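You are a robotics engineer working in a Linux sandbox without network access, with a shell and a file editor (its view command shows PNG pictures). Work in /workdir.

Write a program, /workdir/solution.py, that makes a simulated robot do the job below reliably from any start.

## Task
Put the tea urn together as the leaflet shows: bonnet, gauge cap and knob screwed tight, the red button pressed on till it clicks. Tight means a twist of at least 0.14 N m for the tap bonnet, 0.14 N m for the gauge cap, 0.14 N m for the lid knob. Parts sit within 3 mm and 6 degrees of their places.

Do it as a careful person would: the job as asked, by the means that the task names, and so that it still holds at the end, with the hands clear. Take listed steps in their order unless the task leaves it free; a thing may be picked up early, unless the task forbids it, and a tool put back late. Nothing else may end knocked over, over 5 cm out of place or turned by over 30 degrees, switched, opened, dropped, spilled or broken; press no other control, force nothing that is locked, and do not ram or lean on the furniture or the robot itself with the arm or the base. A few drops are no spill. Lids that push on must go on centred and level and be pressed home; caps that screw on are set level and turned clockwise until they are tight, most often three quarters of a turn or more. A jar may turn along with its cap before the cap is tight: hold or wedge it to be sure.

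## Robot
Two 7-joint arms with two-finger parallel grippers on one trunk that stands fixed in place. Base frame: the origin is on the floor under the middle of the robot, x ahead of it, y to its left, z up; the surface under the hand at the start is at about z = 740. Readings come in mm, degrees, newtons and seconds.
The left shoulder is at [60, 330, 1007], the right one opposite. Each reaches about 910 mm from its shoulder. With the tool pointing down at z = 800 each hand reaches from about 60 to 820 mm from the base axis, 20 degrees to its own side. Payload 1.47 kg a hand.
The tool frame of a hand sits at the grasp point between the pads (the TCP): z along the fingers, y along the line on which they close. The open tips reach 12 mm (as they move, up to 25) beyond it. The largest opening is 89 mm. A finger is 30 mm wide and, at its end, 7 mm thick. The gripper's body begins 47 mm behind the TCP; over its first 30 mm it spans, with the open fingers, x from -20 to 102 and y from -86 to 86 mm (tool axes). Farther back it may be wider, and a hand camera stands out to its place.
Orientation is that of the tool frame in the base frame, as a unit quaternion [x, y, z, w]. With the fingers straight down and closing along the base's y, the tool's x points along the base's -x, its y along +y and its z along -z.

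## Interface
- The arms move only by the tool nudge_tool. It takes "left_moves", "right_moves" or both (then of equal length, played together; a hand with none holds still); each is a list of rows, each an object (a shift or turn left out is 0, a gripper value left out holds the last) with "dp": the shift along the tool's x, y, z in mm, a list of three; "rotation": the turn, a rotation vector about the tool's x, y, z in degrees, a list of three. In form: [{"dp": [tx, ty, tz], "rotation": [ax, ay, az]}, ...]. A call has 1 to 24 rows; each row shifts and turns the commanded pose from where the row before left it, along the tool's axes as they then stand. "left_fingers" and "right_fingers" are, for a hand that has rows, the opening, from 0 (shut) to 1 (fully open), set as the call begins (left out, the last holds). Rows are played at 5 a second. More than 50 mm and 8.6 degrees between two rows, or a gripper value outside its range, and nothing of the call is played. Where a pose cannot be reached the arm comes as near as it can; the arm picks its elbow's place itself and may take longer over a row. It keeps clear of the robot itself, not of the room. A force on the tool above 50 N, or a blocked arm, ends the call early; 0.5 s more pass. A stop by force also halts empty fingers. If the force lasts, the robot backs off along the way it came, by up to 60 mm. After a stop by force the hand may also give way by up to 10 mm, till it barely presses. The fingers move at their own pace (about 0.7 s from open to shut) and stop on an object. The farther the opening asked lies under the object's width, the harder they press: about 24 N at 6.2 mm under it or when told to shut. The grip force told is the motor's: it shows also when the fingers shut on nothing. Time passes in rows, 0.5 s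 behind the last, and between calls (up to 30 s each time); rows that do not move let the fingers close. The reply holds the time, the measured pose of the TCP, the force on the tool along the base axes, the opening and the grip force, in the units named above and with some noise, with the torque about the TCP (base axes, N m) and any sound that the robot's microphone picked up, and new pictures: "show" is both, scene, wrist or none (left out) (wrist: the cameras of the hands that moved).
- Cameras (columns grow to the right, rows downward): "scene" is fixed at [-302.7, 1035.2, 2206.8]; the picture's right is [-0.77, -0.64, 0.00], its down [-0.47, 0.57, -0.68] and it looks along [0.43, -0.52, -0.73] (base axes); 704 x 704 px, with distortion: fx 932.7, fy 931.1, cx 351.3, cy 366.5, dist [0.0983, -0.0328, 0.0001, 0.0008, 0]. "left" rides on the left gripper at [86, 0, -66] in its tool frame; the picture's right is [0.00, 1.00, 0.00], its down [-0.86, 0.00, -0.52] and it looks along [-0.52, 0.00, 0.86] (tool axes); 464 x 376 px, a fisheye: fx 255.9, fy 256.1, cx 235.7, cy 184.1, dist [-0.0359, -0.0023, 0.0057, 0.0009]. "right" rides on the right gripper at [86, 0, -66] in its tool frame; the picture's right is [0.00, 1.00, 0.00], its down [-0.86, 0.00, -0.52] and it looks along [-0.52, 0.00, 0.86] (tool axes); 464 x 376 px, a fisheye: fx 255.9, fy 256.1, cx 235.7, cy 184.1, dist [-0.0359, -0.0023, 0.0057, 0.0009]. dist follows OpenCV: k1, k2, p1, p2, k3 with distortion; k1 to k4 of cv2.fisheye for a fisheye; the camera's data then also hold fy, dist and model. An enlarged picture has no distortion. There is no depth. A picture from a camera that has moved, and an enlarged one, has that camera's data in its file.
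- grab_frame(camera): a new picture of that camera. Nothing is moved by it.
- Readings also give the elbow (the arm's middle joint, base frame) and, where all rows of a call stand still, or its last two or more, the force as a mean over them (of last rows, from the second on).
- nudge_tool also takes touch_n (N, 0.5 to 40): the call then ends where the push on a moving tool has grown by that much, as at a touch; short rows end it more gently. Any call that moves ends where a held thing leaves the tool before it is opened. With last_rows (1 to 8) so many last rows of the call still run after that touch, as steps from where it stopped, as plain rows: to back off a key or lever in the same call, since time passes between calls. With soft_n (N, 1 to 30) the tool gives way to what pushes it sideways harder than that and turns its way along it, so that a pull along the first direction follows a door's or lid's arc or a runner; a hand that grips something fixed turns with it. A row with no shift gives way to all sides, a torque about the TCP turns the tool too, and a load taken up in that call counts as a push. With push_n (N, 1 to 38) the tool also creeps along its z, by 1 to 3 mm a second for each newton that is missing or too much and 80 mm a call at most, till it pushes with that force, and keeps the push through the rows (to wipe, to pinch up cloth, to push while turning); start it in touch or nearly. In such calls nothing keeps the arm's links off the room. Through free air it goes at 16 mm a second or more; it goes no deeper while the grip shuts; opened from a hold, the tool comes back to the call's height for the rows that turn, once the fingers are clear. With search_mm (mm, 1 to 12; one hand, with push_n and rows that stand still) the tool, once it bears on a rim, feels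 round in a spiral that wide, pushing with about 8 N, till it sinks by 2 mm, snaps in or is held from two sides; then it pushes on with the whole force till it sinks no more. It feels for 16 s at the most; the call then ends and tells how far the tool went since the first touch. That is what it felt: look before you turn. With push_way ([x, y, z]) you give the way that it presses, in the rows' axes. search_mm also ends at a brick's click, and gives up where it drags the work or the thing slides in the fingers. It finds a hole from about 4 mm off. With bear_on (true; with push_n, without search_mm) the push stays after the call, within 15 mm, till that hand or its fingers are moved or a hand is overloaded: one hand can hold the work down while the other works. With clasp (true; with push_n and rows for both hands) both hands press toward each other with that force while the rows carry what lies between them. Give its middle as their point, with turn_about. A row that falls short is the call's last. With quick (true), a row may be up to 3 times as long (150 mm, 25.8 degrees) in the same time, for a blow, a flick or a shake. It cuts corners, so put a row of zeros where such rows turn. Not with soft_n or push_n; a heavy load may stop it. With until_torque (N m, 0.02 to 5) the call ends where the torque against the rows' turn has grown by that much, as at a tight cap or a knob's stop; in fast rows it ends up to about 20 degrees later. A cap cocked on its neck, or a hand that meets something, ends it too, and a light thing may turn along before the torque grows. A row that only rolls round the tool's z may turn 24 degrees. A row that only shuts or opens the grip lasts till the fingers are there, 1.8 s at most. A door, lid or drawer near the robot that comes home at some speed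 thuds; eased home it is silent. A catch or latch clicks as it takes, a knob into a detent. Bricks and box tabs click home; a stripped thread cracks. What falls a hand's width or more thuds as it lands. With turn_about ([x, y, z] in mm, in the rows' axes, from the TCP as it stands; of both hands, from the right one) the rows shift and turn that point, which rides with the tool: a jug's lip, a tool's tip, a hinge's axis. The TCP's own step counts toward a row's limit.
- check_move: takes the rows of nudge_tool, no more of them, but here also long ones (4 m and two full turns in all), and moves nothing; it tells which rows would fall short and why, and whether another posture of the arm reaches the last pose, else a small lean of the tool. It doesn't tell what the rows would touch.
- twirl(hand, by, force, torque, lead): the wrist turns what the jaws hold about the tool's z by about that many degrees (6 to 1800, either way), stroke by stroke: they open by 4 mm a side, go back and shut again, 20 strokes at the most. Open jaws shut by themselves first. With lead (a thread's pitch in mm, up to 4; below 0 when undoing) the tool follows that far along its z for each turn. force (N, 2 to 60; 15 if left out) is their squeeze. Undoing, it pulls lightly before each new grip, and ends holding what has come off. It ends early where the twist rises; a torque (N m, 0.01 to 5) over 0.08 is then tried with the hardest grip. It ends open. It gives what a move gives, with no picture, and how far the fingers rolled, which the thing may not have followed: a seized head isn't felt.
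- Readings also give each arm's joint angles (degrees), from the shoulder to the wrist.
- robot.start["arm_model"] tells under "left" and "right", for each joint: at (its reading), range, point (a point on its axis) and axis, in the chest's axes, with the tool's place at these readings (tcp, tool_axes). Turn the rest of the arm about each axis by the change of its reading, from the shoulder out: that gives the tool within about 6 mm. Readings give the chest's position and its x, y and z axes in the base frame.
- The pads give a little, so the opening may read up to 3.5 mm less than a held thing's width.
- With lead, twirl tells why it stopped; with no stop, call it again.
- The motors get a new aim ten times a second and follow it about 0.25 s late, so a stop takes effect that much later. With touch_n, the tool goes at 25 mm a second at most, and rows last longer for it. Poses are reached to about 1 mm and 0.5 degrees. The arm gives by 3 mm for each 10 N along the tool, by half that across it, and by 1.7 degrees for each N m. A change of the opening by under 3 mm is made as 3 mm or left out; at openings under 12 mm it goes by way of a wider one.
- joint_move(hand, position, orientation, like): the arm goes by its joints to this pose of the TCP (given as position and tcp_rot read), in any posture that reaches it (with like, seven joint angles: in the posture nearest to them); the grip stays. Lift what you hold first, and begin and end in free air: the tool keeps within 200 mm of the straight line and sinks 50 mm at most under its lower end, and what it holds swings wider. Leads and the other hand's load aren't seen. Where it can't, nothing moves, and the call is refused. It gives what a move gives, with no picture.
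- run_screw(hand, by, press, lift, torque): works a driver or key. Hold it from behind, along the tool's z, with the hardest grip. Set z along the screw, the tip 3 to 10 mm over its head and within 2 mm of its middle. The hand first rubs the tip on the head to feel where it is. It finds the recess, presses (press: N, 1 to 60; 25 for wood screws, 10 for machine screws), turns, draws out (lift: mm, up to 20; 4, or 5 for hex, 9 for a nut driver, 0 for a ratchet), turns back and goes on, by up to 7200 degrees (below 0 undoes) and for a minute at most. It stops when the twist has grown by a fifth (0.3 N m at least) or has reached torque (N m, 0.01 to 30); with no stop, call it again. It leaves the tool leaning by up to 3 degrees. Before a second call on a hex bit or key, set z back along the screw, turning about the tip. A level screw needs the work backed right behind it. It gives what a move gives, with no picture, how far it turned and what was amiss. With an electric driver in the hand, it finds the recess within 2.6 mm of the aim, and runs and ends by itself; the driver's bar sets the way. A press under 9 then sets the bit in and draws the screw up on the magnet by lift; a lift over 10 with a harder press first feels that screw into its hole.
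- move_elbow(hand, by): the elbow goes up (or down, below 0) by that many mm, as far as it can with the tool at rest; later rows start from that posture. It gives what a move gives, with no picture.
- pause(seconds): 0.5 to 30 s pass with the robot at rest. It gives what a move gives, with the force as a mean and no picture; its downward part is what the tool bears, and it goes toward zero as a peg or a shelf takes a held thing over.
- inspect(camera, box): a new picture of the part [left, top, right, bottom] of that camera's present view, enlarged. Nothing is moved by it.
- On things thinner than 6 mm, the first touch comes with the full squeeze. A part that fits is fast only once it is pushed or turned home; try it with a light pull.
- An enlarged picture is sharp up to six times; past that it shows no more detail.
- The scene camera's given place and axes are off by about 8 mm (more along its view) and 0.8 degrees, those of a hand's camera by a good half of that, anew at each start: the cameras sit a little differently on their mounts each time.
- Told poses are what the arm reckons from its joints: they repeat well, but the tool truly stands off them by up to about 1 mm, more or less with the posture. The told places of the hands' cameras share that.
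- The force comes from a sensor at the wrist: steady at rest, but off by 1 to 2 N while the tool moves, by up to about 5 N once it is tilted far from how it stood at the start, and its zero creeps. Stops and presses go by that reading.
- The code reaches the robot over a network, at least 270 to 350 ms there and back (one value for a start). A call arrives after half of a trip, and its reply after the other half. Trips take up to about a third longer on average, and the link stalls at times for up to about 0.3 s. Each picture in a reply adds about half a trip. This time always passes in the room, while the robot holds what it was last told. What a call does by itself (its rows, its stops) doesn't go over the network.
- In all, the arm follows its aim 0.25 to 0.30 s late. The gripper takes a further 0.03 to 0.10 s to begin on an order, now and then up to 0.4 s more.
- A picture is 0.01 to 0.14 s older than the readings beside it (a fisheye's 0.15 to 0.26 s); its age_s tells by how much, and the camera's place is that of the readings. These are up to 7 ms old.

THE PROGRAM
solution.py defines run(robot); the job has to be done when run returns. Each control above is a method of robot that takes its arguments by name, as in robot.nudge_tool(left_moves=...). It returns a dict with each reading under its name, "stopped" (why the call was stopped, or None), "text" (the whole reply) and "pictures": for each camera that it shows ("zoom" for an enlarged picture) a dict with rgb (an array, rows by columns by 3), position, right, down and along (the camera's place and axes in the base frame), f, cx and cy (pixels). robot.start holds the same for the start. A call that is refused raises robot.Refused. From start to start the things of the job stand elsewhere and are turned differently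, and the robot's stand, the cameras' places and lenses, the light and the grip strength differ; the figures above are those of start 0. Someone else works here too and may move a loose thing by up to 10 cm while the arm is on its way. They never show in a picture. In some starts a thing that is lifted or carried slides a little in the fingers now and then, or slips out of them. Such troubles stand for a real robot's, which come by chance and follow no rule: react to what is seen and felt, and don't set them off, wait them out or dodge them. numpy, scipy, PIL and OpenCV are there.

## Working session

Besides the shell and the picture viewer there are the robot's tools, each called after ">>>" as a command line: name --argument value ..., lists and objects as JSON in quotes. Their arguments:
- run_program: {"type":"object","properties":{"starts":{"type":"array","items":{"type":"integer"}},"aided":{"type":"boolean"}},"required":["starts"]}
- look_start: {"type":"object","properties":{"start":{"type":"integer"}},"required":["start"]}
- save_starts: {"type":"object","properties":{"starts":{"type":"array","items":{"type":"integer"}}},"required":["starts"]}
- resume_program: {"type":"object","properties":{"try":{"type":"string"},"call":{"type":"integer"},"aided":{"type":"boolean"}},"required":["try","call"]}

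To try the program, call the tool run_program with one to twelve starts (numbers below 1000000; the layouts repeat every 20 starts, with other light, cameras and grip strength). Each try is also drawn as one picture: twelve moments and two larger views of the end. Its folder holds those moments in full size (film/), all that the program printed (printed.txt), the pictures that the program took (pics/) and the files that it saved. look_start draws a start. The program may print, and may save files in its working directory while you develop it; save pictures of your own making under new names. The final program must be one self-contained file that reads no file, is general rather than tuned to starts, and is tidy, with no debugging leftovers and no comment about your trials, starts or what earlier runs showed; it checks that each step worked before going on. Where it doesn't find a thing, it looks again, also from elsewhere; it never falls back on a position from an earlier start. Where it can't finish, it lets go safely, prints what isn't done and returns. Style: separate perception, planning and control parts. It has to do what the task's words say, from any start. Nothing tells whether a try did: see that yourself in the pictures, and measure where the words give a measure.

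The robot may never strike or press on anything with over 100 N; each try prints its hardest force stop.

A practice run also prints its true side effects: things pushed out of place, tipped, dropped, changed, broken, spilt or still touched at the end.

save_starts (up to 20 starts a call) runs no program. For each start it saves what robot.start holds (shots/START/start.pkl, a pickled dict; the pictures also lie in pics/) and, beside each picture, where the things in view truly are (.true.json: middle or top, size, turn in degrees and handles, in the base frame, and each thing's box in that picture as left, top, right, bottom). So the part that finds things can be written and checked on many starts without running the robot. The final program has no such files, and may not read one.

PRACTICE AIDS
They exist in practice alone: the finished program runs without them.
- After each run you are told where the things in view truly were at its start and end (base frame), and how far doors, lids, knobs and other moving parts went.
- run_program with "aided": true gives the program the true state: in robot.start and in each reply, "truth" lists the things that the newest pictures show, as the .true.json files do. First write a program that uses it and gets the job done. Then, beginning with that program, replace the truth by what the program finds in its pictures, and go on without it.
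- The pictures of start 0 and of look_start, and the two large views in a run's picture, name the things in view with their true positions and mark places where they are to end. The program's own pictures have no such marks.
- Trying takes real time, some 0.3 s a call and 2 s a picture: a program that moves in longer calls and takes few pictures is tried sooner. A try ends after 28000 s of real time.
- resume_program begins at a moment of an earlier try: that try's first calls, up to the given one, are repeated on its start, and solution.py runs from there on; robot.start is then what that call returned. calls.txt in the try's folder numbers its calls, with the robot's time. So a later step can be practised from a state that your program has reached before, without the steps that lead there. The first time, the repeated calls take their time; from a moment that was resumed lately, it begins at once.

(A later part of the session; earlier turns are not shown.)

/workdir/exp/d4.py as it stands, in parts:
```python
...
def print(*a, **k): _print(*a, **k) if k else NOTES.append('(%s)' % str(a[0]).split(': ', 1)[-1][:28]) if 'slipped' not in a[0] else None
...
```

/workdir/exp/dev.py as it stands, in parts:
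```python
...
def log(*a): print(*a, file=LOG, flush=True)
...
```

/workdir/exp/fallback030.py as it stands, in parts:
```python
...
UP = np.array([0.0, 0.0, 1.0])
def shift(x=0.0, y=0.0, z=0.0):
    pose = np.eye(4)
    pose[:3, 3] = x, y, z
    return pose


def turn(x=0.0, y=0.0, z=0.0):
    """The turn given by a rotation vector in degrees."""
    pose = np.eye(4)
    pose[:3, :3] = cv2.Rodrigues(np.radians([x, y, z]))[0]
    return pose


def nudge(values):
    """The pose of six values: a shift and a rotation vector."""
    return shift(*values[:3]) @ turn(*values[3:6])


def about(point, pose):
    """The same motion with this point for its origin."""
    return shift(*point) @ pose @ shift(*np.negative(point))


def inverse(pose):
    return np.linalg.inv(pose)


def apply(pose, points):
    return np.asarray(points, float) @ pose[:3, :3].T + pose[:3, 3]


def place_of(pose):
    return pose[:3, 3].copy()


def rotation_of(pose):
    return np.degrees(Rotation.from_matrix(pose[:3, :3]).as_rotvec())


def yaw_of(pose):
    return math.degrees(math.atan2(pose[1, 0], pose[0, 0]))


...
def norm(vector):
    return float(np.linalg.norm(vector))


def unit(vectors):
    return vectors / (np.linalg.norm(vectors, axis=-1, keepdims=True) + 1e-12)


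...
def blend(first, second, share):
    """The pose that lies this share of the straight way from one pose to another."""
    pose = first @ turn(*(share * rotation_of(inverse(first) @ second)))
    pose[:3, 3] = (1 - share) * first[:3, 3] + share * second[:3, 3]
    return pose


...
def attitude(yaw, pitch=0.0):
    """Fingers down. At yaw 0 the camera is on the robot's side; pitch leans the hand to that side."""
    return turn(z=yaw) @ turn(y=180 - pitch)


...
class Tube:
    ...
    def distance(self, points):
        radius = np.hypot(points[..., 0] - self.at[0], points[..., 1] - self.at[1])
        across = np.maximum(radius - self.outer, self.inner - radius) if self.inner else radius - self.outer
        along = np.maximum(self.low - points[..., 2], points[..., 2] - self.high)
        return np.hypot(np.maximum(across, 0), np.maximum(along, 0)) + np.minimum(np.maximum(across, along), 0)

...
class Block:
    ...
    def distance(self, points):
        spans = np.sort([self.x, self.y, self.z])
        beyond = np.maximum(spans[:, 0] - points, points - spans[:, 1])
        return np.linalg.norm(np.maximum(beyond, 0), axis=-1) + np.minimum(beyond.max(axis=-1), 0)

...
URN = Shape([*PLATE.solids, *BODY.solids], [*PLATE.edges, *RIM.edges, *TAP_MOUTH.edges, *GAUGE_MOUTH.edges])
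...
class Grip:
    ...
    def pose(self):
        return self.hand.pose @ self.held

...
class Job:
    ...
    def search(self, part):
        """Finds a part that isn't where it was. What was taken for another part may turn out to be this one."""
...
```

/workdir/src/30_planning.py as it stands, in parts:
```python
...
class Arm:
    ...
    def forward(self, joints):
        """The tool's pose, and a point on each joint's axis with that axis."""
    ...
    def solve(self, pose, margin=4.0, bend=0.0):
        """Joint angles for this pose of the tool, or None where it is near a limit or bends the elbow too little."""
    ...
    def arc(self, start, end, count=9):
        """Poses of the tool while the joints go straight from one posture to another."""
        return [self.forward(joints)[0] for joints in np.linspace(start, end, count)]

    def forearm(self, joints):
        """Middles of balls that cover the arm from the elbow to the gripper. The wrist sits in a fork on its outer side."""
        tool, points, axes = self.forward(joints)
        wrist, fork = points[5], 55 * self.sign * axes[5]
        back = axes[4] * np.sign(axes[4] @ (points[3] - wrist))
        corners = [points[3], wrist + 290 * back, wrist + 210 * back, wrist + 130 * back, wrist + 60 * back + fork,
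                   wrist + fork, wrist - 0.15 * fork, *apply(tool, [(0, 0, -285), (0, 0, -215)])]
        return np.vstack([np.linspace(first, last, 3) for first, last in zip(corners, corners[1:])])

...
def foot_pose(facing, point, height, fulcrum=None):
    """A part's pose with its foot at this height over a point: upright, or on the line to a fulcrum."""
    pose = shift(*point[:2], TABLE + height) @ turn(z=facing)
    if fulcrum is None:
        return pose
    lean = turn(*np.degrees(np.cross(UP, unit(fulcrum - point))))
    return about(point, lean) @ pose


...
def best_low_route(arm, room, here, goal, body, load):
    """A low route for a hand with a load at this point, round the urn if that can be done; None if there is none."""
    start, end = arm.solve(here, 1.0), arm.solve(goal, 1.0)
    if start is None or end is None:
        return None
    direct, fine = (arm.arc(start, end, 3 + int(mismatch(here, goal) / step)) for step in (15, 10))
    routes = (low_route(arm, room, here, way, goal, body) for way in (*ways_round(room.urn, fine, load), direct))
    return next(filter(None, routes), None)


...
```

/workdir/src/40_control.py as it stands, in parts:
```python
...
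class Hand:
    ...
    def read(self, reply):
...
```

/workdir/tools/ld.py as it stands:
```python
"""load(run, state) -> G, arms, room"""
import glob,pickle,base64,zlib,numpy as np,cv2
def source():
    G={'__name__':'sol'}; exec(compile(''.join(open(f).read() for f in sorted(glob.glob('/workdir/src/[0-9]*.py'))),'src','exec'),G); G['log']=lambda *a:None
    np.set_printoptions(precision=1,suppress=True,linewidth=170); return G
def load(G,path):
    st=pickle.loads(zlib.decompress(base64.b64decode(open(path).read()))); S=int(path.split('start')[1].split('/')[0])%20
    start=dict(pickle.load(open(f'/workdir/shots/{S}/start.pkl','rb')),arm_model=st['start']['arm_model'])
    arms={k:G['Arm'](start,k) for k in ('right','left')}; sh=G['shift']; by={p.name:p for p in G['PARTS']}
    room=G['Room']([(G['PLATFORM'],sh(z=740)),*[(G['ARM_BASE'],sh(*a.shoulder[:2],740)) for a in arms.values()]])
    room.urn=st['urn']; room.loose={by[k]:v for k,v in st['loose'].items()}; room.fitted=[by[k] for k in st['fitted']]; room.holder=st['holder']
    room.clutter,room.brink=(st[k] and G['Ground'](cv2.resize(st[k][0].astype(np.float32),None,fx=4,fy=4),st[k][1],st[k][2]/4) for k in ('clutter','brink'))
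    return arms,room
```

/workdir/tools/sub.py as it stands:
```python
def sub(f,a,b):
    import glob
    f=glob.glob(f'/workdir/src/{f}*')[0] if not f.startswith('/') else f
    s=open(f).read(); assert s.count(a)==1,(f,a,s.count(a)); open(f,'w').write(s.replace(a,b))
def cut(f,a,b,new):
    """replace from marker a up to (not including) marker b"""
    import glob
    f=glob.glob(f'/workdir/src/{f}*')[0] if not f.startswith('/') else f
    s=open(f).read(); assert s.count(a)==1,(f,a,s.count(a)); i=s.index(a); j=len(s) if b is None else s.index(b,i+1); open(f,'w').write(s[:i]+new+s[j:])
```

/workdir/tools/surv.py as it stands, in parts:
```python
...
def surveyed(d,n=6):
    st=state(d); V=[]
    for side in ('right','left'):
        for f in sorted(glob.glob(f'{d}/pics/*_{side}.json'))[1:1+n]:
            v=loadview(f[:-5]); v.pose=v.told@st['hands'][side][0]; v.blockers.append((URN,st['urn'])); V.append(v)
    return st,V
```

View /workdir/view/a.png

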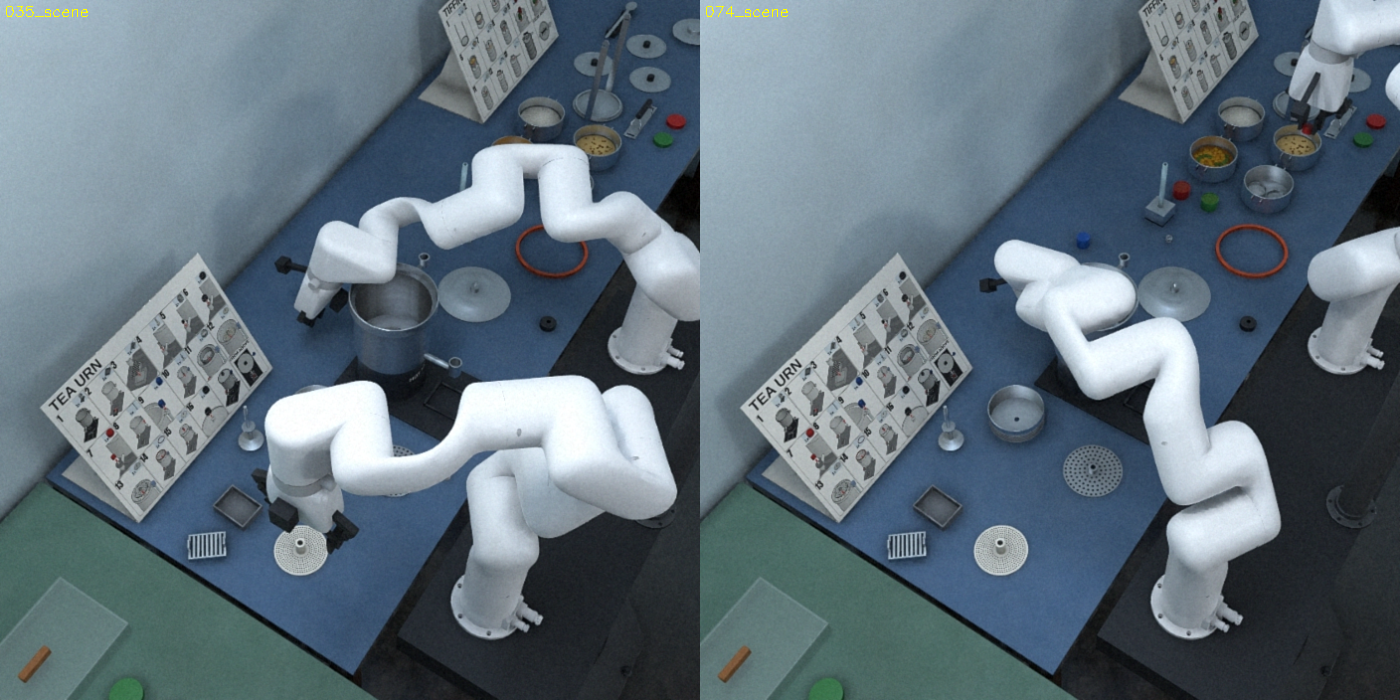

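```bash
cd /workdir && cat > /tmp/a3.py <<'E'
import sys; sys.path.insert(0,'/workdir/tools')
from ld import *
G=source(); globals().update({k:v for k,v in G.items() if k!='__name__'})
np.set_printoptions(precision=2)
arms,room=load(G,'/workdir/runs/031_start24/state_587_surveyed.b64')
for side,q0,q1,q in (('right',[26.2, 51.6, 0., 63., 6.6, 64.9, 93.2], [15.6, 44.7, 0., 86.2, 65.5, 55.1, -117.6],[46,42,-18,88,5,39,32]),('left',[29.2, 56.1, 0., 54.1, -2.8, 72.9, 139.6], [25.7, 47.2, 0., 78.3, 52.3, 54.9, 7.2],[32,39,0,92,40,33,35])):
    a=arms[side]; A,B,C=[a.forward(np.array(x,float))[0] for x in (q0,q1,q)]
    print(side,'stop',place_of(C),C[:3,2],C[:3,0]); print(' start',place_of(A),A[:3,2],'end',place_of(B),B[:3,2])
    for name,f in ('slerp',lambda s:blend(A,B,s)),('arc',lambda s:a.forward(np.array(q0)*(1-s)+s*np.array(q1))[0]):
        s=min(np.linspace(0,1,101),key=lambda s:norm(rotation_of(inverse(f(s))@C))); print(name,s,norm(rotation_of(inverse(f(s))@C)),place_of(f(s)),f(s)[:3,2])
    F=a.forearm(np.array(q,float)); print(URN.distance(apply(inverse(room.urn),F)).min(), a.limits.T)
E
python3 /tmp/a3.py
```

```text
right stop [645.55   5.5  820.26] [ 0.26 -0.01 -0.96] [ 0.96 -0.03  0.26]
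 start [664.48  -7.89 830.65] [-0.04  0.1  -0.99] end [660.44 -11.98 829.54] [ 0.    0.78 -0.63]
slerp 0.42 23.28296675810671 [662.78  -9.61 830.18] [ 0.3   0.36 -0.89]
arc 0.37 34.22869877219864 [646.29   2.8  820.89] [-0.14  0.39 -0.91]
53.90883932228682 [[-175. -116. -175.   -3. -175.  -95. -175.]
 [ 175.  118.  175.  181.  175.  178.  175.]]
left stop [618.14 -72.11 831.51] [ 0.12 -0.49 -0.87] [ 0.84  0.51 -0.17]
 start [661.62   5.92 830.92] [-0.02  0.07 -1.  ] end [622.52 -79.46 834.34] [-0.12 -0.66 -0.74]
slerp 0.78 8.146918039251945 [631.12 -60.68 833.59] [ 0.01 -0.55 -0.83]
arc 0.8 16.782072456543823 [619.83 -73.46 829.05] [-0.16 -0.55 -0.82]
31.980086225877972 [[-175. -116. -175.   -3. -175.  -95. -175.]
 [ 175.  118.  175.  181.  175.  178.  175.]]
```

```bash
cd /workdir && cat >> /tmp/a3.py <<'E'
    print('up in tool: start',A[2,:3],'end',B[2,:3],'stop',C[2,:3], 'yaw',[round(yaw_of(x)) for x in (A,B,C)])
    for s in np.linspace(0,1,11): T=a.forward(np.array(q0)*(1-s)+s*np.array(q1))[0]; print('  %.1f'%s,place_of(T),T[2,:3],round(yaw_of(T)),round(math.degrees(math.atan2(T[1,1],T[0,1]))-90))
    print(round(math.degrees(math.atan2(C[1,1],C[0,1]))-90))
E
python3 /tmp/a3.py | grep -v "^slerp\|^arc\|175"
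```

```text
right stop [645.55   5.5  820.26] [ 0.26 -0.01 -0.96] [ 0.96 -0.03  0.26]
 start [664.48  -7.89 830.65] [-0.04  0.1  -0.99] end [660.44 -11.98 829.54] [ 0.    0.78 -0.63]
up in tool: start [-0.1  -0.   -0.99] end [ 0.78  0.   -0.63] stop [ 0.26  0.   -0.96] yaw [-70, 90, -2]
  0.0 [664.48  -7.89 830.65] [-0.1  -0.   -0.99] -70 -250
  0.1 [657.61  -4.41 826.02] [-0.19 -0.05 -0.98] -52 -233
  0.2 [652.14  -1.24 822.99] [-0.24 -0.15 -0.96] -34 -217
  0.3 [648.16   1.39 821.34] [-0.23 -0.28 -0.93] -17 -201
  0.4 [645.73   3.27 820.85] [-0.16 -0.41 -0.9 ] 0 -184
  0.5 [644.84   4.2  821.3 ] [-0.02 -0.51 -0.86] 14 -166
  0.6 [645.45   3.96 822.46] [ 0.16 -0.55 -0.82] 27 -147
  0.7 [647.47   2.38 824.09] [ 0.36 -0.52 -0.77] 39 -127
  0.8 [650.77  -0.72 825.95] [ 0.55 -0.41 -0.73] 51 -111
  0.9 [655.16  -5.47 827.84] [ 0.7  -0.23 -0.68] 68 -99
  1.0 [660.44 -11.98 829.54] [ 0.78  0.   -0.63] 90 -90
-182
left stop [618.14 -72.11 831.51] [ 0.12 -0.49 -0.87] [ 0.84  0.51 -0.17]
 start [661.62   5.92 830.92] [-0.02  0.07 -1.  ] end [622.52 -79.46 834.34] [-0.12 -0.66 -0.74]
up in tool: start [ 0.07 -0.   -1.  ] end [-0.27  0.62 -0.74] stop [-0.17  0.47 -0.87] yaw [110, 8, 31]
  0.0 [661.62   5.92 830.92] [ 0.07 -0.   -1.  ] 110 -70
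  0.1 [652.    -7.2  826.12] [-0.01 -0.07 -1.  ] 98 -82
  0.2 [643.41 -19.76 823.08] [-0.1  -0.1  -0.99] 88 -93
  0.3 [636.04 -31.57 821.58] [-0.2  -0.09 -0.98] 78 -103
  0.4 [629.98 -42.47 821.4 ] [-0.3  -0.04 -0.95] 68 -113
  0.5 [625.33 -52.26 822.31] [-0.37  0.04 -0.93] 57 -122
  0.6 [622.1  -60.79 824.06] [-0.42  0.15 -0.89] 46 -130
  0.7 [620.29 -67.9  826.39] [-0.44  0.27 -0.86] 35 -138
  0.8 [619.83 -73.46 829.05] [-0.41  0.39 -0.82] 24 -145
  0.9 [620.62 -77.34 831.78] [-0.36  0.51 -0.78] 15 -152
  1.0 [622.52 -79.46 834.34] [-0.27  0.62 -0.74] 8 -160
-143
```

```bash
cd /workdir && cp -r src src_old11 && python3 - <<'E'
exec(open('tools/sub.py').read())
sub('00','''def nudge(values):''','''def turn_towards(first, second, share=1.0):
    """This share of the shortest turn from one direction to another."""
    axis = np.cross(first, second)
    return turn(*(share * math.degrees(math.atan2(norm(axis), first @ second)) * unit(axis)))


def nudge(values):''')
sub('30','''    def forearm(self, joints):''','''    def loaded_arc(self, start, end, count):
        """The same with a load in the hand: the robot then keeps its tilt, or changes it in the shortest way."""
        poses = self.arc(start, end, count)
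        first, last = poses[0][2, :3], poses[-1][2, :3]
        ups = [apply(turn_towards(first, last, share), first) for share in np.linspace(0, 1, count)]
        return [about(place_of(pose), turn_towards(pose[:3, :3] @ up, UP)) @ pose for pose, up in zip(poses, ups)]

    def forearm(self, joints):''')
sub('30','direct, fine = (arm.arc(start','direct, fine = (arm.loaded_arc(start')
sub('30','''    lean = turn(*np.degrees(np.cross(UP, unit(fulcrum - point))))
    return about(point, lean) @ pose''','''    return about(point, turn_towards(UP, fulcrum - point)) @ pose''')
E
cat >> /tmp/a3.py <<'E'
    L=a.loaded_arc(np.array(q0),np.array(q1),101); i=min(range(101),key=lambda i:norm(rotation_of(inverse(L[i])@C))); print('LOADED',i,rotation_of(inverse(L[i])@C),place_of(L[i]),a.solve(L[i],1.), URN.distance(apply(inverse(room.urn),a.forearm(a.solve(L[i],1.)))).min())
E
python3 /tmp/a3.py | grep "LOADED\|^right\|^left"
```

```text
right stop [645.55   5.5  820.26] [ 0.26 -0.01 -0.96] [ 0.96 -0.03  0.26]
LOADED 38 [ 0.16 -0.38 -0.52] [646.09   2.97 820.87] [ 31.56  40.22   0.    88.33 -13.76  39.24  43.67] 52.45919349816297
left stop [618.14 -72.11 831.51] [ 0.12 -0.49 -0.87] [ 0.84  0.51 -0.17]
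LOADED 70 [-1.11 -0.01  0.08] [620.29 -67.9  826.39] [31.53 39.77  0.   91.18 38.41 33.9  36.01] 31.668125953582386
```

```bash
cd /workdir && sed -n '322,362p' runs/031_start31/log.txt | sed 's/ f \[.*\] gap/ gap/' | cut -c1-330
```

```text
#258 488s pause l 0 {'seconds': 0.5} p [261.8 133.2 862. ] yaw 60.0 gap 88.8 0.1 
#259 inspect left 
#260 490s nudge l 5  p [ 261.9  133.5 1047.1] yaw 60.0 gap 88.8 0.0 
#261 493s joint l 0  p [ 262.4  133.2 1047.2] yaw 150.1 gap 88.8 0.0 
#262 495s nudge l 5  p [262.6 132.9 861.6] yaw 150.0 gap 88.8 0.0 
#263 496s pause l 0 {'seconds': 0.5} p [262.6 132.8 862.2] yaw 150.0 gap 88.8 0.2 
#264 inspect left 
#265 498s nudge l 5  p [ 262.2  132.7 1046.4] yaw 150.0 gap 88.8 0.1 
#266 501s joint l 0  p [ 262.5  132.7 1047.5] yaw -120.1 gap 88.8 0.1 
#267 503s nudge l 5  p [262.1 133.3 861.7] yaw -120.3 gap 88.8 0.1 
#268 504s pause l 0 {'seconds': 0.5} p [262.1 133.5 861.9] yaw -120.3 gap 88.8 0.0 
#269 inspect left 
   lying 0 0 -24 0.40 [-0.22  0.04  4.04 -0.95  0.57  0.    0.05  0.06 -0.03 -0.01  0.04  0.09]
   lying 97 -102 117 1.00 [ 0.44  0.13  0.83 -0.26 -0.3   1.65  0.48  0.22  0.25 -0.06  0.49 -0.04]
   lying 97 72 -2 0.49 [-0.47  0.07  0.75  0.61  2.2  -0.86 -0.01 -0.07 -0.23 -0.13 -0.14  0.19]
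   lying 97 102 -18 0.43 [-0.63 -0.66  0.51  0.6  -4.52 -2.99  0.12 -0.08 -0.05 -0.05  0.06 -0.02]
   found tap plunger [262.98 131.56 747.65] tilt 97 low 0.7 sup 1.00
   TRUTH examined tap plunger [263.0, 132.0, 747.0] z [733.0, 761.0] tilt 97 yaw -95.0 age 0
plan tap plunger right pitch 52 -> 39 yaw 170 -> -150 risk 9 cost 30 tilt 97 ('to', array([302.  , 141.15, 740.8 ]), 6)
#270 512s nudge l 5  p [ 261.9  133.3 1047.1] yaw -120.3 gap 88.8 0.1 
#271 518s joint l 0  p [ 290.2  520.2 1109.8] yaw 90.3 gap 88.8 0.0 
#272 521s joint r 0  p [ 444.2 -266.8 1083.9] yaw -146.2 gap 20.0 0.1 
#273 525s joint r 0  p [ 247.9  134.  1062.8] yaw 169.7 gap 20.0 0.2 
#274 526s nudge r 6  p [ 247.9  134.3 1013.8] yaw 169.8 gap 20.0 0.0 
#275 527s pause r 0 {'seconds': 0.5} p [ 248.1  134.3 1014.1] yaw 169.8 gap 20.0 0.1 
#276 528s nudge r 5  p [ 248.1  134.3 1014.1] yaw 169.8 gap 20.0 0.1 
#277 530s pause r 0 {'seconds': 0.5} p [ 248.1  134.3 1014.1] yaw 169.8 gap 20.0 0.2 
#278 531s nudge r 5  p [ 248.1  134.3 1014.1] yaw 169.8 gap 20.0 0.1 
#279 532s pause r 0 {'seconds': 0.5} p [ 248.1  134.3 1014.1] yaw 169.8 gap 20.0 0.0 
#280 534s joint r 0  p [228.7  64.7 911.6] yaw -175.6 gap 20.0 0.1 STOP (right hand): the arm was blocked; the commanded pose is now the measured one
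    TEXT ['the right wrist leant on something, up to 35 N']
TROUBLE tap plunger the right arm was stopped: stopped (right hand): the arm was blocked; the commanded pose is now the measured one
plan tap plunger right pitch 52 -> 34 yaw 170 -> -120 risk 9 cost 31 tilt 97 ('to', array([302.29, 143.97, 741.59]), 11)
#281 537s nudge r 4  p [ 229.5   65.8 1068.1] yaw -175.5 gap 20.0 0.0 
#282 539s joint r 0  p [ 248.9  134.7 1062.6] yaw 170.2 gap 20.0 0.0 
#283 540s nudge r 6  p [ 248.9  134.3 1014.9] yaw 170.3 gap 20.0 0.0 
#284 542s pause r 0 {'seconds': 0.5} p [ 248.8  134.4 1015.2] yaw 170.3 gap 20.0 0.1 
#285 543s nudge r 5  p [ 248.8  134.4 1015.1] yaw 170.3 gap 20.0 0.1 
#286 544s pause r 0 {'seconds': 0.5} p [ 248.8  134.4 1015.1] yaw 170.3 gap 20.0 0.1 
#287 545s nudge r 5  p [ 248.8  134.4 1015.1] yaw 170.3 gap 20.0 0.0 
#288 547s pause r 0 {'seconds': 0.5} p [ 248.8  134.4 1015.1] yaw 170.3 gap 20.0 0.1 
```

```bash
cd /workdir && cat > /tmp/a4.py <<'E'
import re,glob,numpy as np
for f in sorted(glob.glob('/workdir/runs/0[23][0-9]_start*/log.txt')):
    if f.split('/')[3][:3]<'024': continue
    L=[l for l in open(f) if l.startswith('#') and ' p [' in l]
    P=[np.array(re.search(r' p \[(.*?)\]',l)[1].split(),float) for l in L]; K=[l.split()[2] for l in L]; Y=[float(re.search(r'yaw (\S+)',l)[1]) for l in L]
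    for i in range(6,len(L)-1):
        if K[i-6:i]==['nudge','pause']*3 and 'touch_n' not in L[i-2] and np.linalg.norm(P[i-1]-P[i-3])<25 and np.linalg.norm(P[i-1]-P[i-5])<100:
            print(f.split('/')[3],L[i].split()[0],K[i],L[i].split()[3],P[i-7],'->',P[i-1],'->',P[i],'yaw',Y[i-1],'STOP' if 'STOP' in L[i] else '')
E
python3 /tmp/a4.py | head -60
```

```text
024_start20 #289 nudge r [ 671.4 -135.8  830. ] -> [ 669.6 -135.   996.5] -> [ 668.9 -134.2 1000.8] yaw 60.2 
024_start20 #291 nudge r [ 671.1 -135.4  988.3] -> [ 668.9 -134.1 1000.7] -> [ 668.1 -133.4 1004.3] yaw 60.2 
024_start20 #293 nudge r [ 670.4 -135.5  992.3] -> [ 668.3 -133.5 1004.4] -> [ 667.4 -132.8 1008.4] yaw 60.2 
024_start20 #295 nudge r [ 669.6 -135.   996.5] -> [ 667.6 -132.9 1008.3] -> [ 667.  -132.8 1012.5] yaw 60.2 
024_start20 #297 nudge r [ 668.9 -134.1 1000.7] -> [ 667.  -132.8 1012.4] -> [ 665.2 -132.9 1020.4] yaw 60.2 
024_start20 #299 nudge r [ 668.3 -133.5 1004.4] -> [ 665.2 -133.  1020.4] -> [ 665.1 -133.1 1025.1] yaw 60.4 
024_start20 #301 nudge r [ 667.6 -132.9 1008.3] -> [ 665.1 -133.  1024.8] -> [ 664.9 -132.6 1026.5] yaw 60.6 
024_start20 #303 nudge r [ 667.  -132.8 1012.4] -> [ 664.9 -132.6 1026.5] -> [ 664.4 -133.1 1029.7] yaw 60.5 
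024_start20 #305 nudge r [ 665.2 -133.  1020.4] -> [ 664.3 -132.7 1029.8] -> [ 664.2 -132.9 1030.9] yaw 60.6 
024_start20 #307 nudge r [ 665.1 -133.  1024.8] -> [ 664.2 -132.9 1030.9] -> [ 663.7 -132.6 1034.6] yaw 60.6 
024_start20 #309 nudge r [ 664.9 -132.6 1026.5] -> [ 663.7 -132.7 1034.7] -> [ 663.3 -132.9 1038.8] yaw 60.7 
024_start20 #311 nudge r [ 664.3 -132.7 1029.8] -> [ 663.4 -132.9 1038.6] -> [ 662.9 -133.  1040.5] yaw 60.7 
024_start20 #313 nudge r [ 664.2 -132.9 1030.9] -> [ 663.  -133.  1040.4] -> [ 662.4 -132.9 1042.2] yaw 60.8 
024_start20 #315 nudge r [ 663.7 -132.7 1034.7] -> [ 662.5 -133.  1042. ] -> [ 662.1 -133.2 1043.5] yaw 60.8 
024_start20 #317 nudge r [ 663.4 -132.9 1038.6] -> [ 662.1 -133.1 1043.3] -> [ 661.8 -132.8 1046. ] yaw 60.8 
024_start20 #319 nudge r [ 663.  -133.  1040.4] -> [ 661.7 -132.5 1046.2] -> [ 660.8 -132.6 1051.1] yaw 61.0 
024_start20 #321 nudge r [ 662.5 -133.  1042. ] -> [ 660.7 -132.4 1050.7] -> [ 659.  -132.6 1056.8] yaw 60.8 
024_start20 #323 nudge r [ 662.1 -133.1 1043.3] -> [ 659.  -132.7 1056.8] -> [ 658.7 -132.8 1059. ] yaw 61.0 
024_start20 #325 nudge r [ 661.7 -132.5 1046.2] -> [ 658.8 -132.8 1058.8] -> [ 657.2 -132.8 1064.5] yaw 61.1 
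024_start29 #137 nudge r [ 594.4 -326.4 1046.6] -> [ 595.  -325.1  949. ] -> [ 594.5 -325.6 1046.6] yaw -90.4 
024_start29 #160 nudge r [ 564.8 -147.2  992.1] -> [ 563.5 -147.5 1000.8] -> [ 562.7 -146.7 1003.8] yaw 131.6 
024_start29 #162 nudge r [ 564.8 -146.6  993.4] -> [ 562.7 -146.7 1003.8] -> [ 553.  -311.   858.8] yaw 131.6 
024_start29 #214 nudge r [ 318.4  108.6 1068.9] -> [319.1 108.6 870.5] -> [ 512.2    4.8 1048.6] yaw -42.5 
025_start54 #358 nudge r [ 558.3 -110.4 1032.2] -> [ 561.6 -110.  1032.3] -> [ 557.9 -110.9 1031.6] yaw 173.2 
031_start20 #673 nudge l [338.2 -54.7 834.8] -> [358.5 -57.7 855. ] -> [357.5 -56.1 853.1] yaw 118.8 
031_start20 #675 nudge l [359.5 -63.9 863.2] -> [357.5 -56.1 852.9] -> [ 357.7  -56.  1002.5] yaw 118.8 
031_start31 #214 nudge r [ 441.9 -274.4 1077.3] -> [ 251.6  131.2 1061.1] -> [ 251.6  131.2 1061.1] yaw 173.4 
031_start31 #216 nudge r [ 251.6  131.2 1061. ] -> [ 251.6  131.2 1061.1] -> [ 251.6  131.2 1061.1] yaw 173.4 
031_start31 #225 joint r [ 248.1  135.7 1063.5] -> [ 248.4  136.  1015.1] -> [247.9 136.1 828.9] yaw 170.9 
031_start31 #237 nudge r [248.1 136.1 828.3] -> [255.5 134.2 830.2] -> [255.5 134.2 830.2] yaw 171.9 
031_start31 #239 nudge r [255.5 134.2 830.2] -> [255.5 134.2 830.2] -> [255.5 134.2 830.2] yaw 171.9 
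031_start31 #253 joint r [248.  134.8 829.3] -> [248.3 134.9 856.3] -> [ 248.4  135.5 1063.2] yaw 170.8 
031_start31 #280 joint r [ 247.9  134.  1062.8] -> [ 248.1  134.3 1014.1] -> [228.7  64.7 911.6] yaw 169.8 STOP
031_start31 #289 joint r [ 248.9  134.7 1062.6] -> [ 248.8  134.4 1015.1] -> [247.9 134.1 829.2] yaw 170.3 
```

```bash
cd /workdir && grep -n "^plan" runs/031_start31/log.txt | head -12 | cut -c1-150; cat > /tmp/a5.py <<'E'
import sys; sys.path.insert(0,'/workdir/tools')
from ld import *
G=source(); globals().update({k:v for k,v in G.items() if k!='__name__'})
arms,room=load(G,glob.glob('/workdir/runs/031_start31/state_*surveyed.b64')[0]); print(room.urn[:3,3])
for pitch in 52,-52,62,-62:
  for z in 1063,1014,900,829:
    T=shift(248,134,z)@attitude(170,pitch); q=arms['right'].solve(T,0.)
    if q is not None: print(pitch,z,q,'%.0f'%URN.distance(apply(inverse(room.urn),arms['right'].forearm(q))).min(), arms['right'].forearm(q)[[0,15]].ravel())
E
python3 /tmp/a5.py; sed -n '262,312p' runs/031_start31/log.txt | sed 's/ f \[.*\] gap/ gap/' | cut -c1-200 | grep -v "pause"
```

```text
92:plan tap plunger right pitch 10 -> 10 yaw -180 -> -25 risk 2 cost 11 tilt 0 final
196:plan tap plunger right pitch 20 -> 20 yaw 142 -> -98 risk 5 cost 15 tilt 98 ('to', array([302.55, 136.86, 750.49]), 98)
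256:plan tap plunger right pitch 62 -> 35 yaw 171 -> -150 risk 11 cost 29 tilt 97 ('to', array([300., 140., 740.]), 0)
271:plan tap plunger right pitch 52 -> 39 yaw 171 -> -150 risk 9 cost 30 tilt 97 ('to', array([302.  , 141.15, 740.8 ]), 6)
340:plan tap plunger right pitch 52 -> 39 yaw 170 -> -150 risk 9 cost 30 tilt 97 ('to', array([302.  , 141.15, 740.8 ]), 6)
354:plan tap plunger right pitch 52 -> 34 yaw 170 -> -120 risk 9 cost 31 tilt 97 ('to', array([302.29, 143.97, 741.59]), 11)
409:plan tap plunger right pitch 10 -> 10 yaw -120 -> -25 risk 2 cost 20 tilt 0 final
453:plan tap spring right pitch 10 -> 10 yaw 75 -> -25 risk 5 cost 14 tilt 0 final
563:plan tap spring right pitch 15 -> 10 yaw 55 -> -25 risk 9 cost 18 tilt 25 final
642:plan tap bonnet right pitch 10 -> 10 yaw -180 -> -10 risk 3 cost 16 tilt 0 final
683:plan red tap button right pitch 10 -> 10 yaw -180 -> -10 risk 2 cost 10 tilt 0 final
782:plan red tap button right pitch 14 -> 41 yaw -13 -> -120 risk 15 cost 31 tilt 89 ('to', array([278.04, 136.6 , 746.22]), 34)
[509.7 -50.1 740. ]
52 1063 [ 47.3  21.3   0.   83.7  43.2 104.6  57.1] 221 [ 165.4 -215.9 1261.   426.4    7.5 1211.1]
52 1014 [47.7 22.5  0.  89.3 42.5 99.3 52.7] 178 [ 168.1 -211.  1257.6  422.     8.2 1167.8]
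52 900 [48.8 29.5  0.  96.9 42.4 87.9 43.5] 81 [ 185.1 -187.3 1236.3  413.2   11.3 1065.5]
52 829 [49.3 36.3  0.  98.2 43.2 81.7 38.4] 38 [ 200.5 -166.5 1212.3  408.5   14.1 1001. ]
-52 1063 [ 89.7   5.2   0.  106.6 -51.4  83.9 113.1] 445 [  60.4 -251.  1294.1   96.7  111.6 1278.3]
-52 1014 [ 89.1   7.5   0.  111.2 -52.4  79.3 118.2] 425 [  61.4 -239.7 1290.7  100.4  118.4 1232.5]
-52 900 [ 87.9  16.8   0.  117.  -56.4  69.6 130.4] 376 [  65.  -194.9 1272.3  107.8  136.1 1123.8]
-52 829 [ 87.2  25.2   0.  117.3 -59.9  64.6 138. ] 347 [  68.5 -158.1 1250.   111.2  148.  1054.5]
62 1063 [ 44.7  25.5   0.   82.5  50.  109.9  55.6] 186 [ 183.4 -208.  1248.9  447.6    3.6 1176.7]
62 1014 [ 45.1  27.3   0.   87.1  48.7 105.4  50.8] 144 [ 187.7 -201.7 1243.3  443.9    4.4 1134.6]
62 900 [46.1 35.3  0.  92.6 47.4 95.7 41.1] 44 [ 207.1 -177.2 1215.9  437.1    7.9 1034.5]
62 829 [46.6 42.6  0.  92.6 47.5 90.6 36. ] 14 [ 222.8 -158.1 1187.5  433.8   10.7  970.6]
-62 1063 [ 92.8   7.8   0.  108.  -59.5  88.4 118.6] 449 [  55.5 -238.5 1290.3   65.5  125.1 1253.7]
-62 1014 [ 92.3  10.7   0.  111.7 -60.   84.7 124. ] 431 [  55.6 -224.2 1285.3   68.5  132.9 1207.7]
-62 900 [ 91.3  21.2   0.  115.6 -62.7  77.  136.5] 383 [  56.4 -175.2 1261.3   74.1  151.9 1098. ]
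-62 829 [ 90.8  30.    0.  114.8 -65.   73.2 143.8] 347 [  57.4 -137.9 1234.5   76.6  163.7 1027.7]
#208 406s nudge r 16  p [ 251.5  131.4 1060.7] yaw 173.2 gap 24.0 0.1 
#210 409s nudge r 1  p [ 251.6  131.2 1061.1] yaw 173.4 gap 24.0 0.2 
#212 411s nudge r 1  p [ 251.6  131.2 1061.1] yaw 173.4 gap 24.0 0.0 
#214 413s nudge r 1  p [ 251.6  131.2 1061.1] yaw 173.4 gap 24.0 0.1 
TROUBLE tap plunger the right hand can't reach its pose
plan tap plunger right pitch 52 -> 39 yaw 171 -> -150 risk 9 cost 30 tilt 97 ('to', array([302.  , 141.15, 740.8 ]), 6)
#216 418s nudge r 1  p [ 251.6  131.2 1061.1] yaw 173.4 gap 24.0 0.0 
#217 420s joint r 0  p [ 247.9  135.8 1063.5] yaw 170.9 gap 24.0 0.0 
#218 421s nudge r 1 {'right_fingers': 0.21} p [ 248.1  135.7 1063.5] yaw 170.9 gap 19.2 0.0 
#219 422s nudge r 6  p [ 248.3  135.9 1015.1] yaw 171.0 gap 19.2 0.1 
#221 425s nudge r 5  p [ 248.4  136.  1015.2] yaw 170.9 gap 19.2 0.1 
#223 427s nudge r 5  p [ 248.4  136.  1015.2] yaw 170.9 gap 19.2 0.1 
#225 430s joint r 0  p [247.9 136.1 828.9] yaw 170.9 gap 19.2 0.1 
#226 435s nudge r 18 {'touch_n': 4.0} p [248.2 136.5 769.1] yaw 170.9 gap 19.2 0.1 
#227 436s nudge r 1 {'right_fingers': 0.0} p [248.4 135.4 769.2] yaw 170.9 gap 8.0 22.4 
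   gap 8.0 22.4 [0.3 0.5 0.2]
#228 438s nudge r 4  p [248.2 135.7 828.4] yaw 170.9 gap 8.0 21.9 
   carrying ['60/253', '60/276', '60/283']
   nearest 245
#229 439s nudge r 1  p [248.1 136.1 828.3] yaw 170.9 gap 8.0 21.9 
#230 joint_move REFUSED it found no way there; nothing moved
   refused [ 86.5  25.6   0.8 116.8 -60.4  65.  137.7] [ 66.37  43.93   0.    74.88 -11.85  94.09  64.46] [312.04 117.31 840.67] 3.310221432657489
#231 440s nudge r 14  p [255.6 134.2 830.1] yaw 171.9 gap 8.0 21.7 
#233 443s nudge r 8  p [255.5 134.2 830.2] yaw 171.9 gap 8.0 22.1 
#235 445s nudge r 8  p [255.5 134.2 830.2] yaw 171.9 gap 8.0 21.8 
#237 448s nudge r 8  p [255.5 134.2 830.2] yaw 171.9 gap 8.0 22.0 
TROUBLE tap plunger the right hand can't reach its pose
   carrying ['61/303']
   nearest 296
#239 450s nudge r 1  p [255.5 134.2 830.2] yaw 171.9 gap 8.0 22.1 
#240 451s joint r 0  p [248.  134.5 830.4] yaw 170.9 gap 8.0 21.5 
#241 452s nudge r 1  p [248.5 134.5 829.1] yaw 170.8 gap 8.0 21.5 
#242 458s nudge r 24 {'touch_n': 4.0} p [248.2 135.7 768.7] yaw 170.8 gap 8.0 22.5 STOP in row 24 (right hand): touch; 's line, as far along as the tool got
#243 460s nudge r 3 {'touch_n': 4.0} p [248.1 135.5 768.7] yaw 170.8 gap 8.0 21.4 STOP in row 3 (right hand): touch; 's line, as far along as the tool got
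   set down [285.03 128.97 749.38] stopped in row 3 (right hand): the force on the tool changed by as much as was asked; the commanded pose now lies on the row's line, as far along as the tool got [0.
#244 461s nudge r 1 {'right_fingers': 0.14} p [248.1 135.4 768.6] yaw 170.8 gap 12.0 0.1 
#245 462s nudge r 1 {'right_fingers': 0.23} p [248.1 135.5 768.7] yaw 170.8 gap 20.0 0.2 
#246 464s nudge r 5  p [248.  134.8 829.3] yaw 170.8 gap 20.0 0.1 
#247 465s nudge r 6  p [248.4 134.7 856.5] yaw 170.8 gap 20.0 0.1 
```

```bash
cd /workdir && sed -n '1126,1200p' runs/031_start24/log.txt | sed 's/ f \[.*\] gap/ gap/' | cut -c1-200 | grep -v "pause\|TEXT" | head -60
```

```text
   carrying ['114/203']
   nearest 192
#821 1484s nudge l 1  p [638.4 -59.8 864. ] yaw -145.2 gap 21.8 21.0 
#823 1486s nudge l 1  p [640.3 -58.4 895.5] yaw -145.2 gap 21.8 21.5 
#824 1487s nudge l 1  p [639.9 -59.1 924.5] yaw -145.2 gap 21.8 20.9 
#826 1490s nudge l 1  p [640.1 -58.4 953. ] yaw -145.2 gap 21.8 20.4 
#827 1492s nudge l 1  p [640.4 -59.1 981. ] yaw -145.2 gap 21.8 20.3 
#828 1493s nudge l 1  p [ 640.3  -58.6 1010.1] yaw -145.2 gap 21.8 20.7 
#829 1494s nudge l 1  p [ 640.6  -58.4 1038.6] yaw -145.2 gap 21.8 20.7 
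#830 1495s nudge l 1  p [ 640.5  -58.6 1067.2] yaw -145.2 gap 21.8 21.0 
#831 1497s nudge l 1  p [ 640.3  -58.9 1067.7] yaw -145.2 gap 21.8 20.8 
#832 1500s joint l 0  p [661.9   5.3 884.5] yaw -70.4 gap 10.9 18.2 
#833 1501s nudge l 2  p [661.8   4.9 830.6] yaw -70.5 gap 10.5 17.8 
#834 1502s nudge l 1 {'left_fingers': 0.23} p [661.6   5.2 830.4] yaw -70.5 gap 20.3 0.0 
#835 1504s nudge l 1  p [661.7   5.3 859.8] yaw -70.5 gap 20.3 0.1 
#836 1506s nudge l 1  p [661.6   5.2 887.5] yaw -70.5 gap 20.3 0.1 
#837 1506s nudge l 1  p [661.3   5.6 914.2] yaw -70.5 gap 20.3 0.1 
#839 1509s nudge l 1  p [661.4   5.7 943.9] yaw -70.5 gap 20.3 0.0 
#840 1510s nudge l 1  p [650.6  15.6 974.9] yaw -70.5 gap 20.3 0.1 
#841 1511s nudge l 1  p [ 638.6   25.7 1000.3] yaw -70.5 gap 20.3 0.0 
#843 1514s nudge l 1  p [ 628.2   35.3 1029.1] yaw -70.5 gap 20.3 0.2 
#845 1516s nudge l 1  p [ 616.9   45.2 1061.7] yaw -70.5 gap 20.3 0.1 
#846 1524s joint l 0  p [ 325.3  204.8 1071. ] yaw 0.0 gap 20.3 0.0 
#847 1525s nudge l 1 {'left_fingers': 1.0} p [ 325.3  204.8 1070.7] yaw 0.0 gap 88.5 0.0 
#849 grab_frame left 
#850 1530s joint l 0  p [ 440.5  119.9 1069.9] yaw 90.0 gap 88.5 0.1 
#852 grab_frame left 
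#853 1534s joint l 0  p [ 619.9  120.1 1069.5] yaw 90.0 gap 88.5 0.0 
#855 grab_frame left 
#856 1538s joint l 0  p [ 685.3  300.4 1069.8] yaw -180.0 gap 88.5 0.1 
#858 grab_frame left 
#859 1542s joint l 0  p [ 619.7  519.9 1070.8] yaw -89.8 gap 88.5 0.3 
```

```bash
cd /workdir && awk '/DROPPED leaf basket/{f=1} f' runs/031_start25/log.txt | grep -v "^#.*\(pause\|joint\|grab\|inspect\)" | grep -v "^#.*nudge . [0-9]*  p" | sed 's/ m \[.*\] gap/ gap/' | cut -c1-210 | head -70
```

```text
DROPPED leaf basket h 293 r 90 [ 495.83  132.43 1051.29] ([519.0, 190.0, 765.0], 'tilt', 177, 'age', 0)
#398 768s nudge l 1 {'left_fingers': 0.0} p [ 480.4  159.2 1087.9] yaw 171.1 f [ 0.3 -0.7  0. ] gap 0.0 23.0 
TROUBLE leaf basket it slipped out of the fingers
#399 770s nudge l 1 {'left_fingers': 0.11} p [ 480.4  159.2 1087.9] yaw 171.1 f [ 0.3 -0.6  0. ] gap 10.0 0.0 
#401 776s nudge l 1 {'left_fingers': 1.0} p [ 325.4  204.8 1071. ] yaw 0.2 f [ 0.4 -0.7  0. ] gap 88.7 0.0 
spot leaf basket 0.64 [520.  192.5]
=== state 443 surveyed cpu 106
search leaf basket [array([520. , 192.5, 740. ])] [array([509.52, 194.51, 740.  ]), array([865.75, 217.25, 740.  ]), array([874., 212., 740.])] [array([507.97, 191.87, 740.  ]), array([865.75, 217.25, 740.  ]),
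   lying 0 0 90 0.83 [ 0.14 -2.    1.56 -3.24 -0.19  0.04 -0.12  0.19  0.26  0.07]
   lying 0 0 90 0.83 [-0.1  -0.08  1.55 -3.24 -0.2   0.04 -0.14  0.18  0.33  0.09]
   lying 22 144 -4 0.48 [ 0.98  0.08  0.95  0.62 -0.65  0.07 -0.1  -0.15 -0.09  0.17]
   lying 22 -114 -2 0.49 [ 0.8  -0.71  2.01 -0.42 -0.22 -0.11 -0.09 -0.08 -0.08  0.13]
   lying 22 180 -1 0.49 [ 0.9  -1.95 -1.62  0.78 -0.07  0.03  0.12  0.14  0.11 -0.12]
   lying 22 144 -6 0.47 [ 1.77  0.38  1.06  0.55 -0.72  0.1  -0.08 -0.16 -0.09  0.17]
   lying 22 -114 6 0.53 [-0.42 -1.2  -0.71  1.62  1.23  0.4   0.04  0.04  0.03 -0.03]
   lying 22 78 -1 0.49 [ 0.62 -0.32 -0.55  0.33  0.39 -0.1   0.01  0.01 -0.01 -0.02]
   lying 22 150 -2 0.49 [ 0.88 -1.35 -0.4   0.61 -2.75  0.84  0.1   0.02  0.04 -0.03]
   lying 22 -114 -6 0.47 [ 0.35  0.34  1.69 -0.22  0.88 -0.22 -0.09 -0.07 -0.05  0.1 ]
   lying 22 78 -1 0.49 [ 1.01 -0.76 -0.54  0.26  0.37 -0.07  0.04  0.01 -0.02 -0.03]
   found leaf basket [519.88 188.98 764.05] tilt 3 low -1.5 sup 0.83
   TRUTH examined leaf basket [519.0, 190.0, 765.0] z [739.0, 792.0] tilt 177 yaw 49.0 age 0
plan leaf basket left pitch 3 -> 0 yaw -180 -> 160 risk 2 cost 8 tilt 3 final
#456 888s nudge l 1 {'left_fingers': 0.28} p [ 520.1  243.7 1061.6] yaw -180.0 f [ 0.7 -0.7  0.2] gap 24.8 0.1 
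   fit 23 at [519.74 189.   743.03] d [-0.23  1.29  0.  ] [0. 0. 0.] sup 0.41
   TRUTH look leaf basket [519.0, 190.0, 765.0] z [739.0, 792.0] tilt 177 yaw 49.0 age 0
#459 895s nudge l 16 {'touch_n': 4.0} p [519.5 245.3 810.3] yaw -180.0 f [ 0.9 -0.4  0.7] gap 24.8 0.0 STOP in row 15 (left hand): touch; 's line, as far along as the tool got
#460 896s nudge l 5 {'touch_n': 4.0} p [519.8 245.  810.3] yaw -180.0 f [ 0.8 -0.6  0.7] gap 24.8 0.0 STOP in row 4 (left hand): touch; 's line, as far along as the tool got
TROUBLE leaf basket the fingers didn't get down beside the leaf basket
plan leaf basket left pitch 3 -> 0 yaw -105 -> 140 risk 4 cost 9 tilt 3 final
   fit 24 at [520.45 188.   743.09] d [ 0.72 -1.    0.  ] [0. 0. 0.] sup 0.41
   TRUTH look leaf basket [520.0, 190.0, 765.0] z [739.0, 792.0] tilt 177 yaw 49.0 age 0
#465 909s nudge l 15 {'touch_n': 4.0} p [572.4 177.8 813.3] yaw -105.0 f [ 1.7 -0.2  2.3] gap 24.8 0.0 STOP in row 15 (left hand): touch; 's line, as far along as the tool got
#466 911s nudge l 6 {'touch_n': 4.0} p [573.  177.5 812.7] yaw -105.0 f [ 1.7 -0.1  2.9] gap 24.8 0.1 STOP in row 6 (left hand): touch; 's line, as far along as the tool got
#467 913s nudge l 6 {'touch_n': 4.0} p [572.8 177.6 813.3] yaw -105.0 f [ 1.6 -0.2  2.5] gap 24.5 0.0 STOP in row 6 (left hand): touch; 's line, as far along as the tool got
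TROUBLE leaf basket the fingers didn't get down beside the leaf basket
plan leaf basket left pitch 3 -> 0 yaw -105 -> 140 risk 4 cost 9 tilt 3 final
   fit 25 at [519.58 188.05 743.09] d [-0.87  0.05  0.  ] [0. 0. 0.] sup 0.31
   TRUTH look leaf basket [520.0, 190.0, 765.0] z [739.0, 792.0] tilt 177 yaw 49.0 age 0
TROUBLE leaf basket the leaf basket is not where it was seen
#473 928s nudge l 1 {'left_fingers': 1.0} p [ 325.1  205.4 1070.2] yaw 0.1 f [ 1.  -0.4  0.1] gap 88.7 0.2 
spot leaf basket 0.55 [ 383.5 -613. ]
=== state 515 surveyed cpu 127
search leaf basket [array([ 383.5, -613. ,  740. ])] [array([515.31, 198.04, 740.  ]), array([ 667. , -695.5,  740. ])] [array([508.09, 191.79, 740.  ]), array([ 667. , -695.5,  740. ])]
   lying 0 0 92 0.74 [ 0.77 -0.19  0.45 -2.04  0.4   0.08  0.18  0.5   0.09  0.47  0.71  0.42]
   lying 0 0 93 0.75 [ 0.01  0.01  0.44 -2.    0.41  0.08  0.2   0.51  0.09  0.48  0.73  0.4 ]
   lying 22 138 12 0.54 [ 0.53 -0.54  1.3  -0.27 -1.21  0.45 -0.08 -0.05 -0.04  0.2   0.1   0.02]
   lying 22 -156 -4 0.49 [-0.74 -0.24  2.29  1.29  0.81 -0.08  0.12  0.06  0.02  0.05  0.19  0.05]
   lying 22 108 17 0.55 [-0.14  0.06  1.68 -0.68 -2.81  0.63  0.15  0.11  0.22  0.19  0.34 -0.04]
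   lying 22 -156 -4 0.49 [-0.63 -0.3   2.34  1.31  0.74 -0.06  0.13  0.03  0.02  0.05  0.21  0.02]
   lying 22 132 7 0.52 [-0.24  0.56  0.88 -0.61  0.02  0.18 -0.11  0.01  0.02  0.13  0.01 -0.05]
   lying 22 102 9 0.53 [ 0.31  0.47  1.43 -3.56  1.17  1.3   0.18 -0.21 -0.28  0.11  0.32  0.06]
   lying 22 -156 -9 0.47 [-0.95 -0.59  2.27  0.86  0.86 -0.16  0.18  0.15  0.02  0.03  0.21  0.14]
   lying 22 132 12 0.54 [ 0.39  0.21  1.42  2.73 -2.01 -0.25 -0.13  0.03  0.08  0.37  0.25 -0.01]
   lying 22 174 -15 0.45 [-0.45  0.13 -0.07 -0.15  2.22 -0.88  0.04 -0.06 -0.07  0.03  0.03 -0.01]
   found leaf basket [519.54 189.25 762.94] tilt 2 low -1.5 sup 0.75
   TRUTH examined leaf basket [520.0, 190.0, 765.0] z [739.0, 792.0] tilt 177 yaw 49.0 age 0
   lying 0 0 107 0.79 [ 0.   -1.5   6.59 -0.84  2.34 -0.03  0.63 -0.5   0.54  0.34  0.41 -0.02]
   lying 0 0 109 0.79 [-0.   -1.71  6.59 -0.83  2.34 -0.02  0.64 -0.49  0.54  0.34  0.41 -0.02]
   lying 22 12 -6 0.48 [ 0.12 -0.72  3.89 -1.78 -1.67 -0.52  0.09  0.01  0.09 -0.18  0.29  0.07]
   lying 22 102 -17 0.45 [ 0.87  1.   -0.86 -0.06 -3.62  0.33 -0.13  0.    0.07  0.01 -0.14  0.11]
   lying 22 -126 -3 0.49 [ 0.43 -0.2   0.64 -1.54  0.56 -0.62  0.07  0.1  -0.09  0.3  -0.23 -0.05]
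   lying 22 12 -0 0.50 [ 0.12 -0.35  2.6  -3.59 -0.05  0.28 -0.03  0.15  0.02 -0.17  0.16  0.14]
   lying 22 96 -15 0.45 [ 1.69  0.52  1.69  0.21 -3.04  0.03  0.13 -0.21  0.23  0.15 -0.07 -0.  ]
   lying 22 -126 -7 0.48 [-0.25 -0.48  0.83 -2.44  1.   -1.01  0.12  0.19  0.    0.17 -0.04  0.09]
   lying 22 12 -4 0.49 [ 0.08 -1.44  3.   -2.67  0.15  0.28 -0.04  0.14 -0.09 -0.16  0.12  0.03]
   lying 22 96 -15 0.45 [ 1.56  0.88  1.59  0.26 -3.18  0.02  0.16 -0.21  0.23  0.16 -0.04  0.01]
   lying 22 -126 -7 0.48 [-0.34 -0.05  0.93 -2.43  0.87 -0.98  0.16  0.16  0.    0.24 -0.07  0.06]
   found leaf basket [ 385.22 -611.05  769.09] tilt 2 low 4.2 sup 0.79
   TRUTH examined leaf basket [520.0, 190.0, 765.0] z [739.0, 792.0] tilt 177 yaw 49.0 age 0
   lying 0 0 -133 0.15 [-0.25  0.58  1.4   1.91 -0.39 -0.    0.01  0.02 -0.02 -0.01  0.02 -0.02]
```

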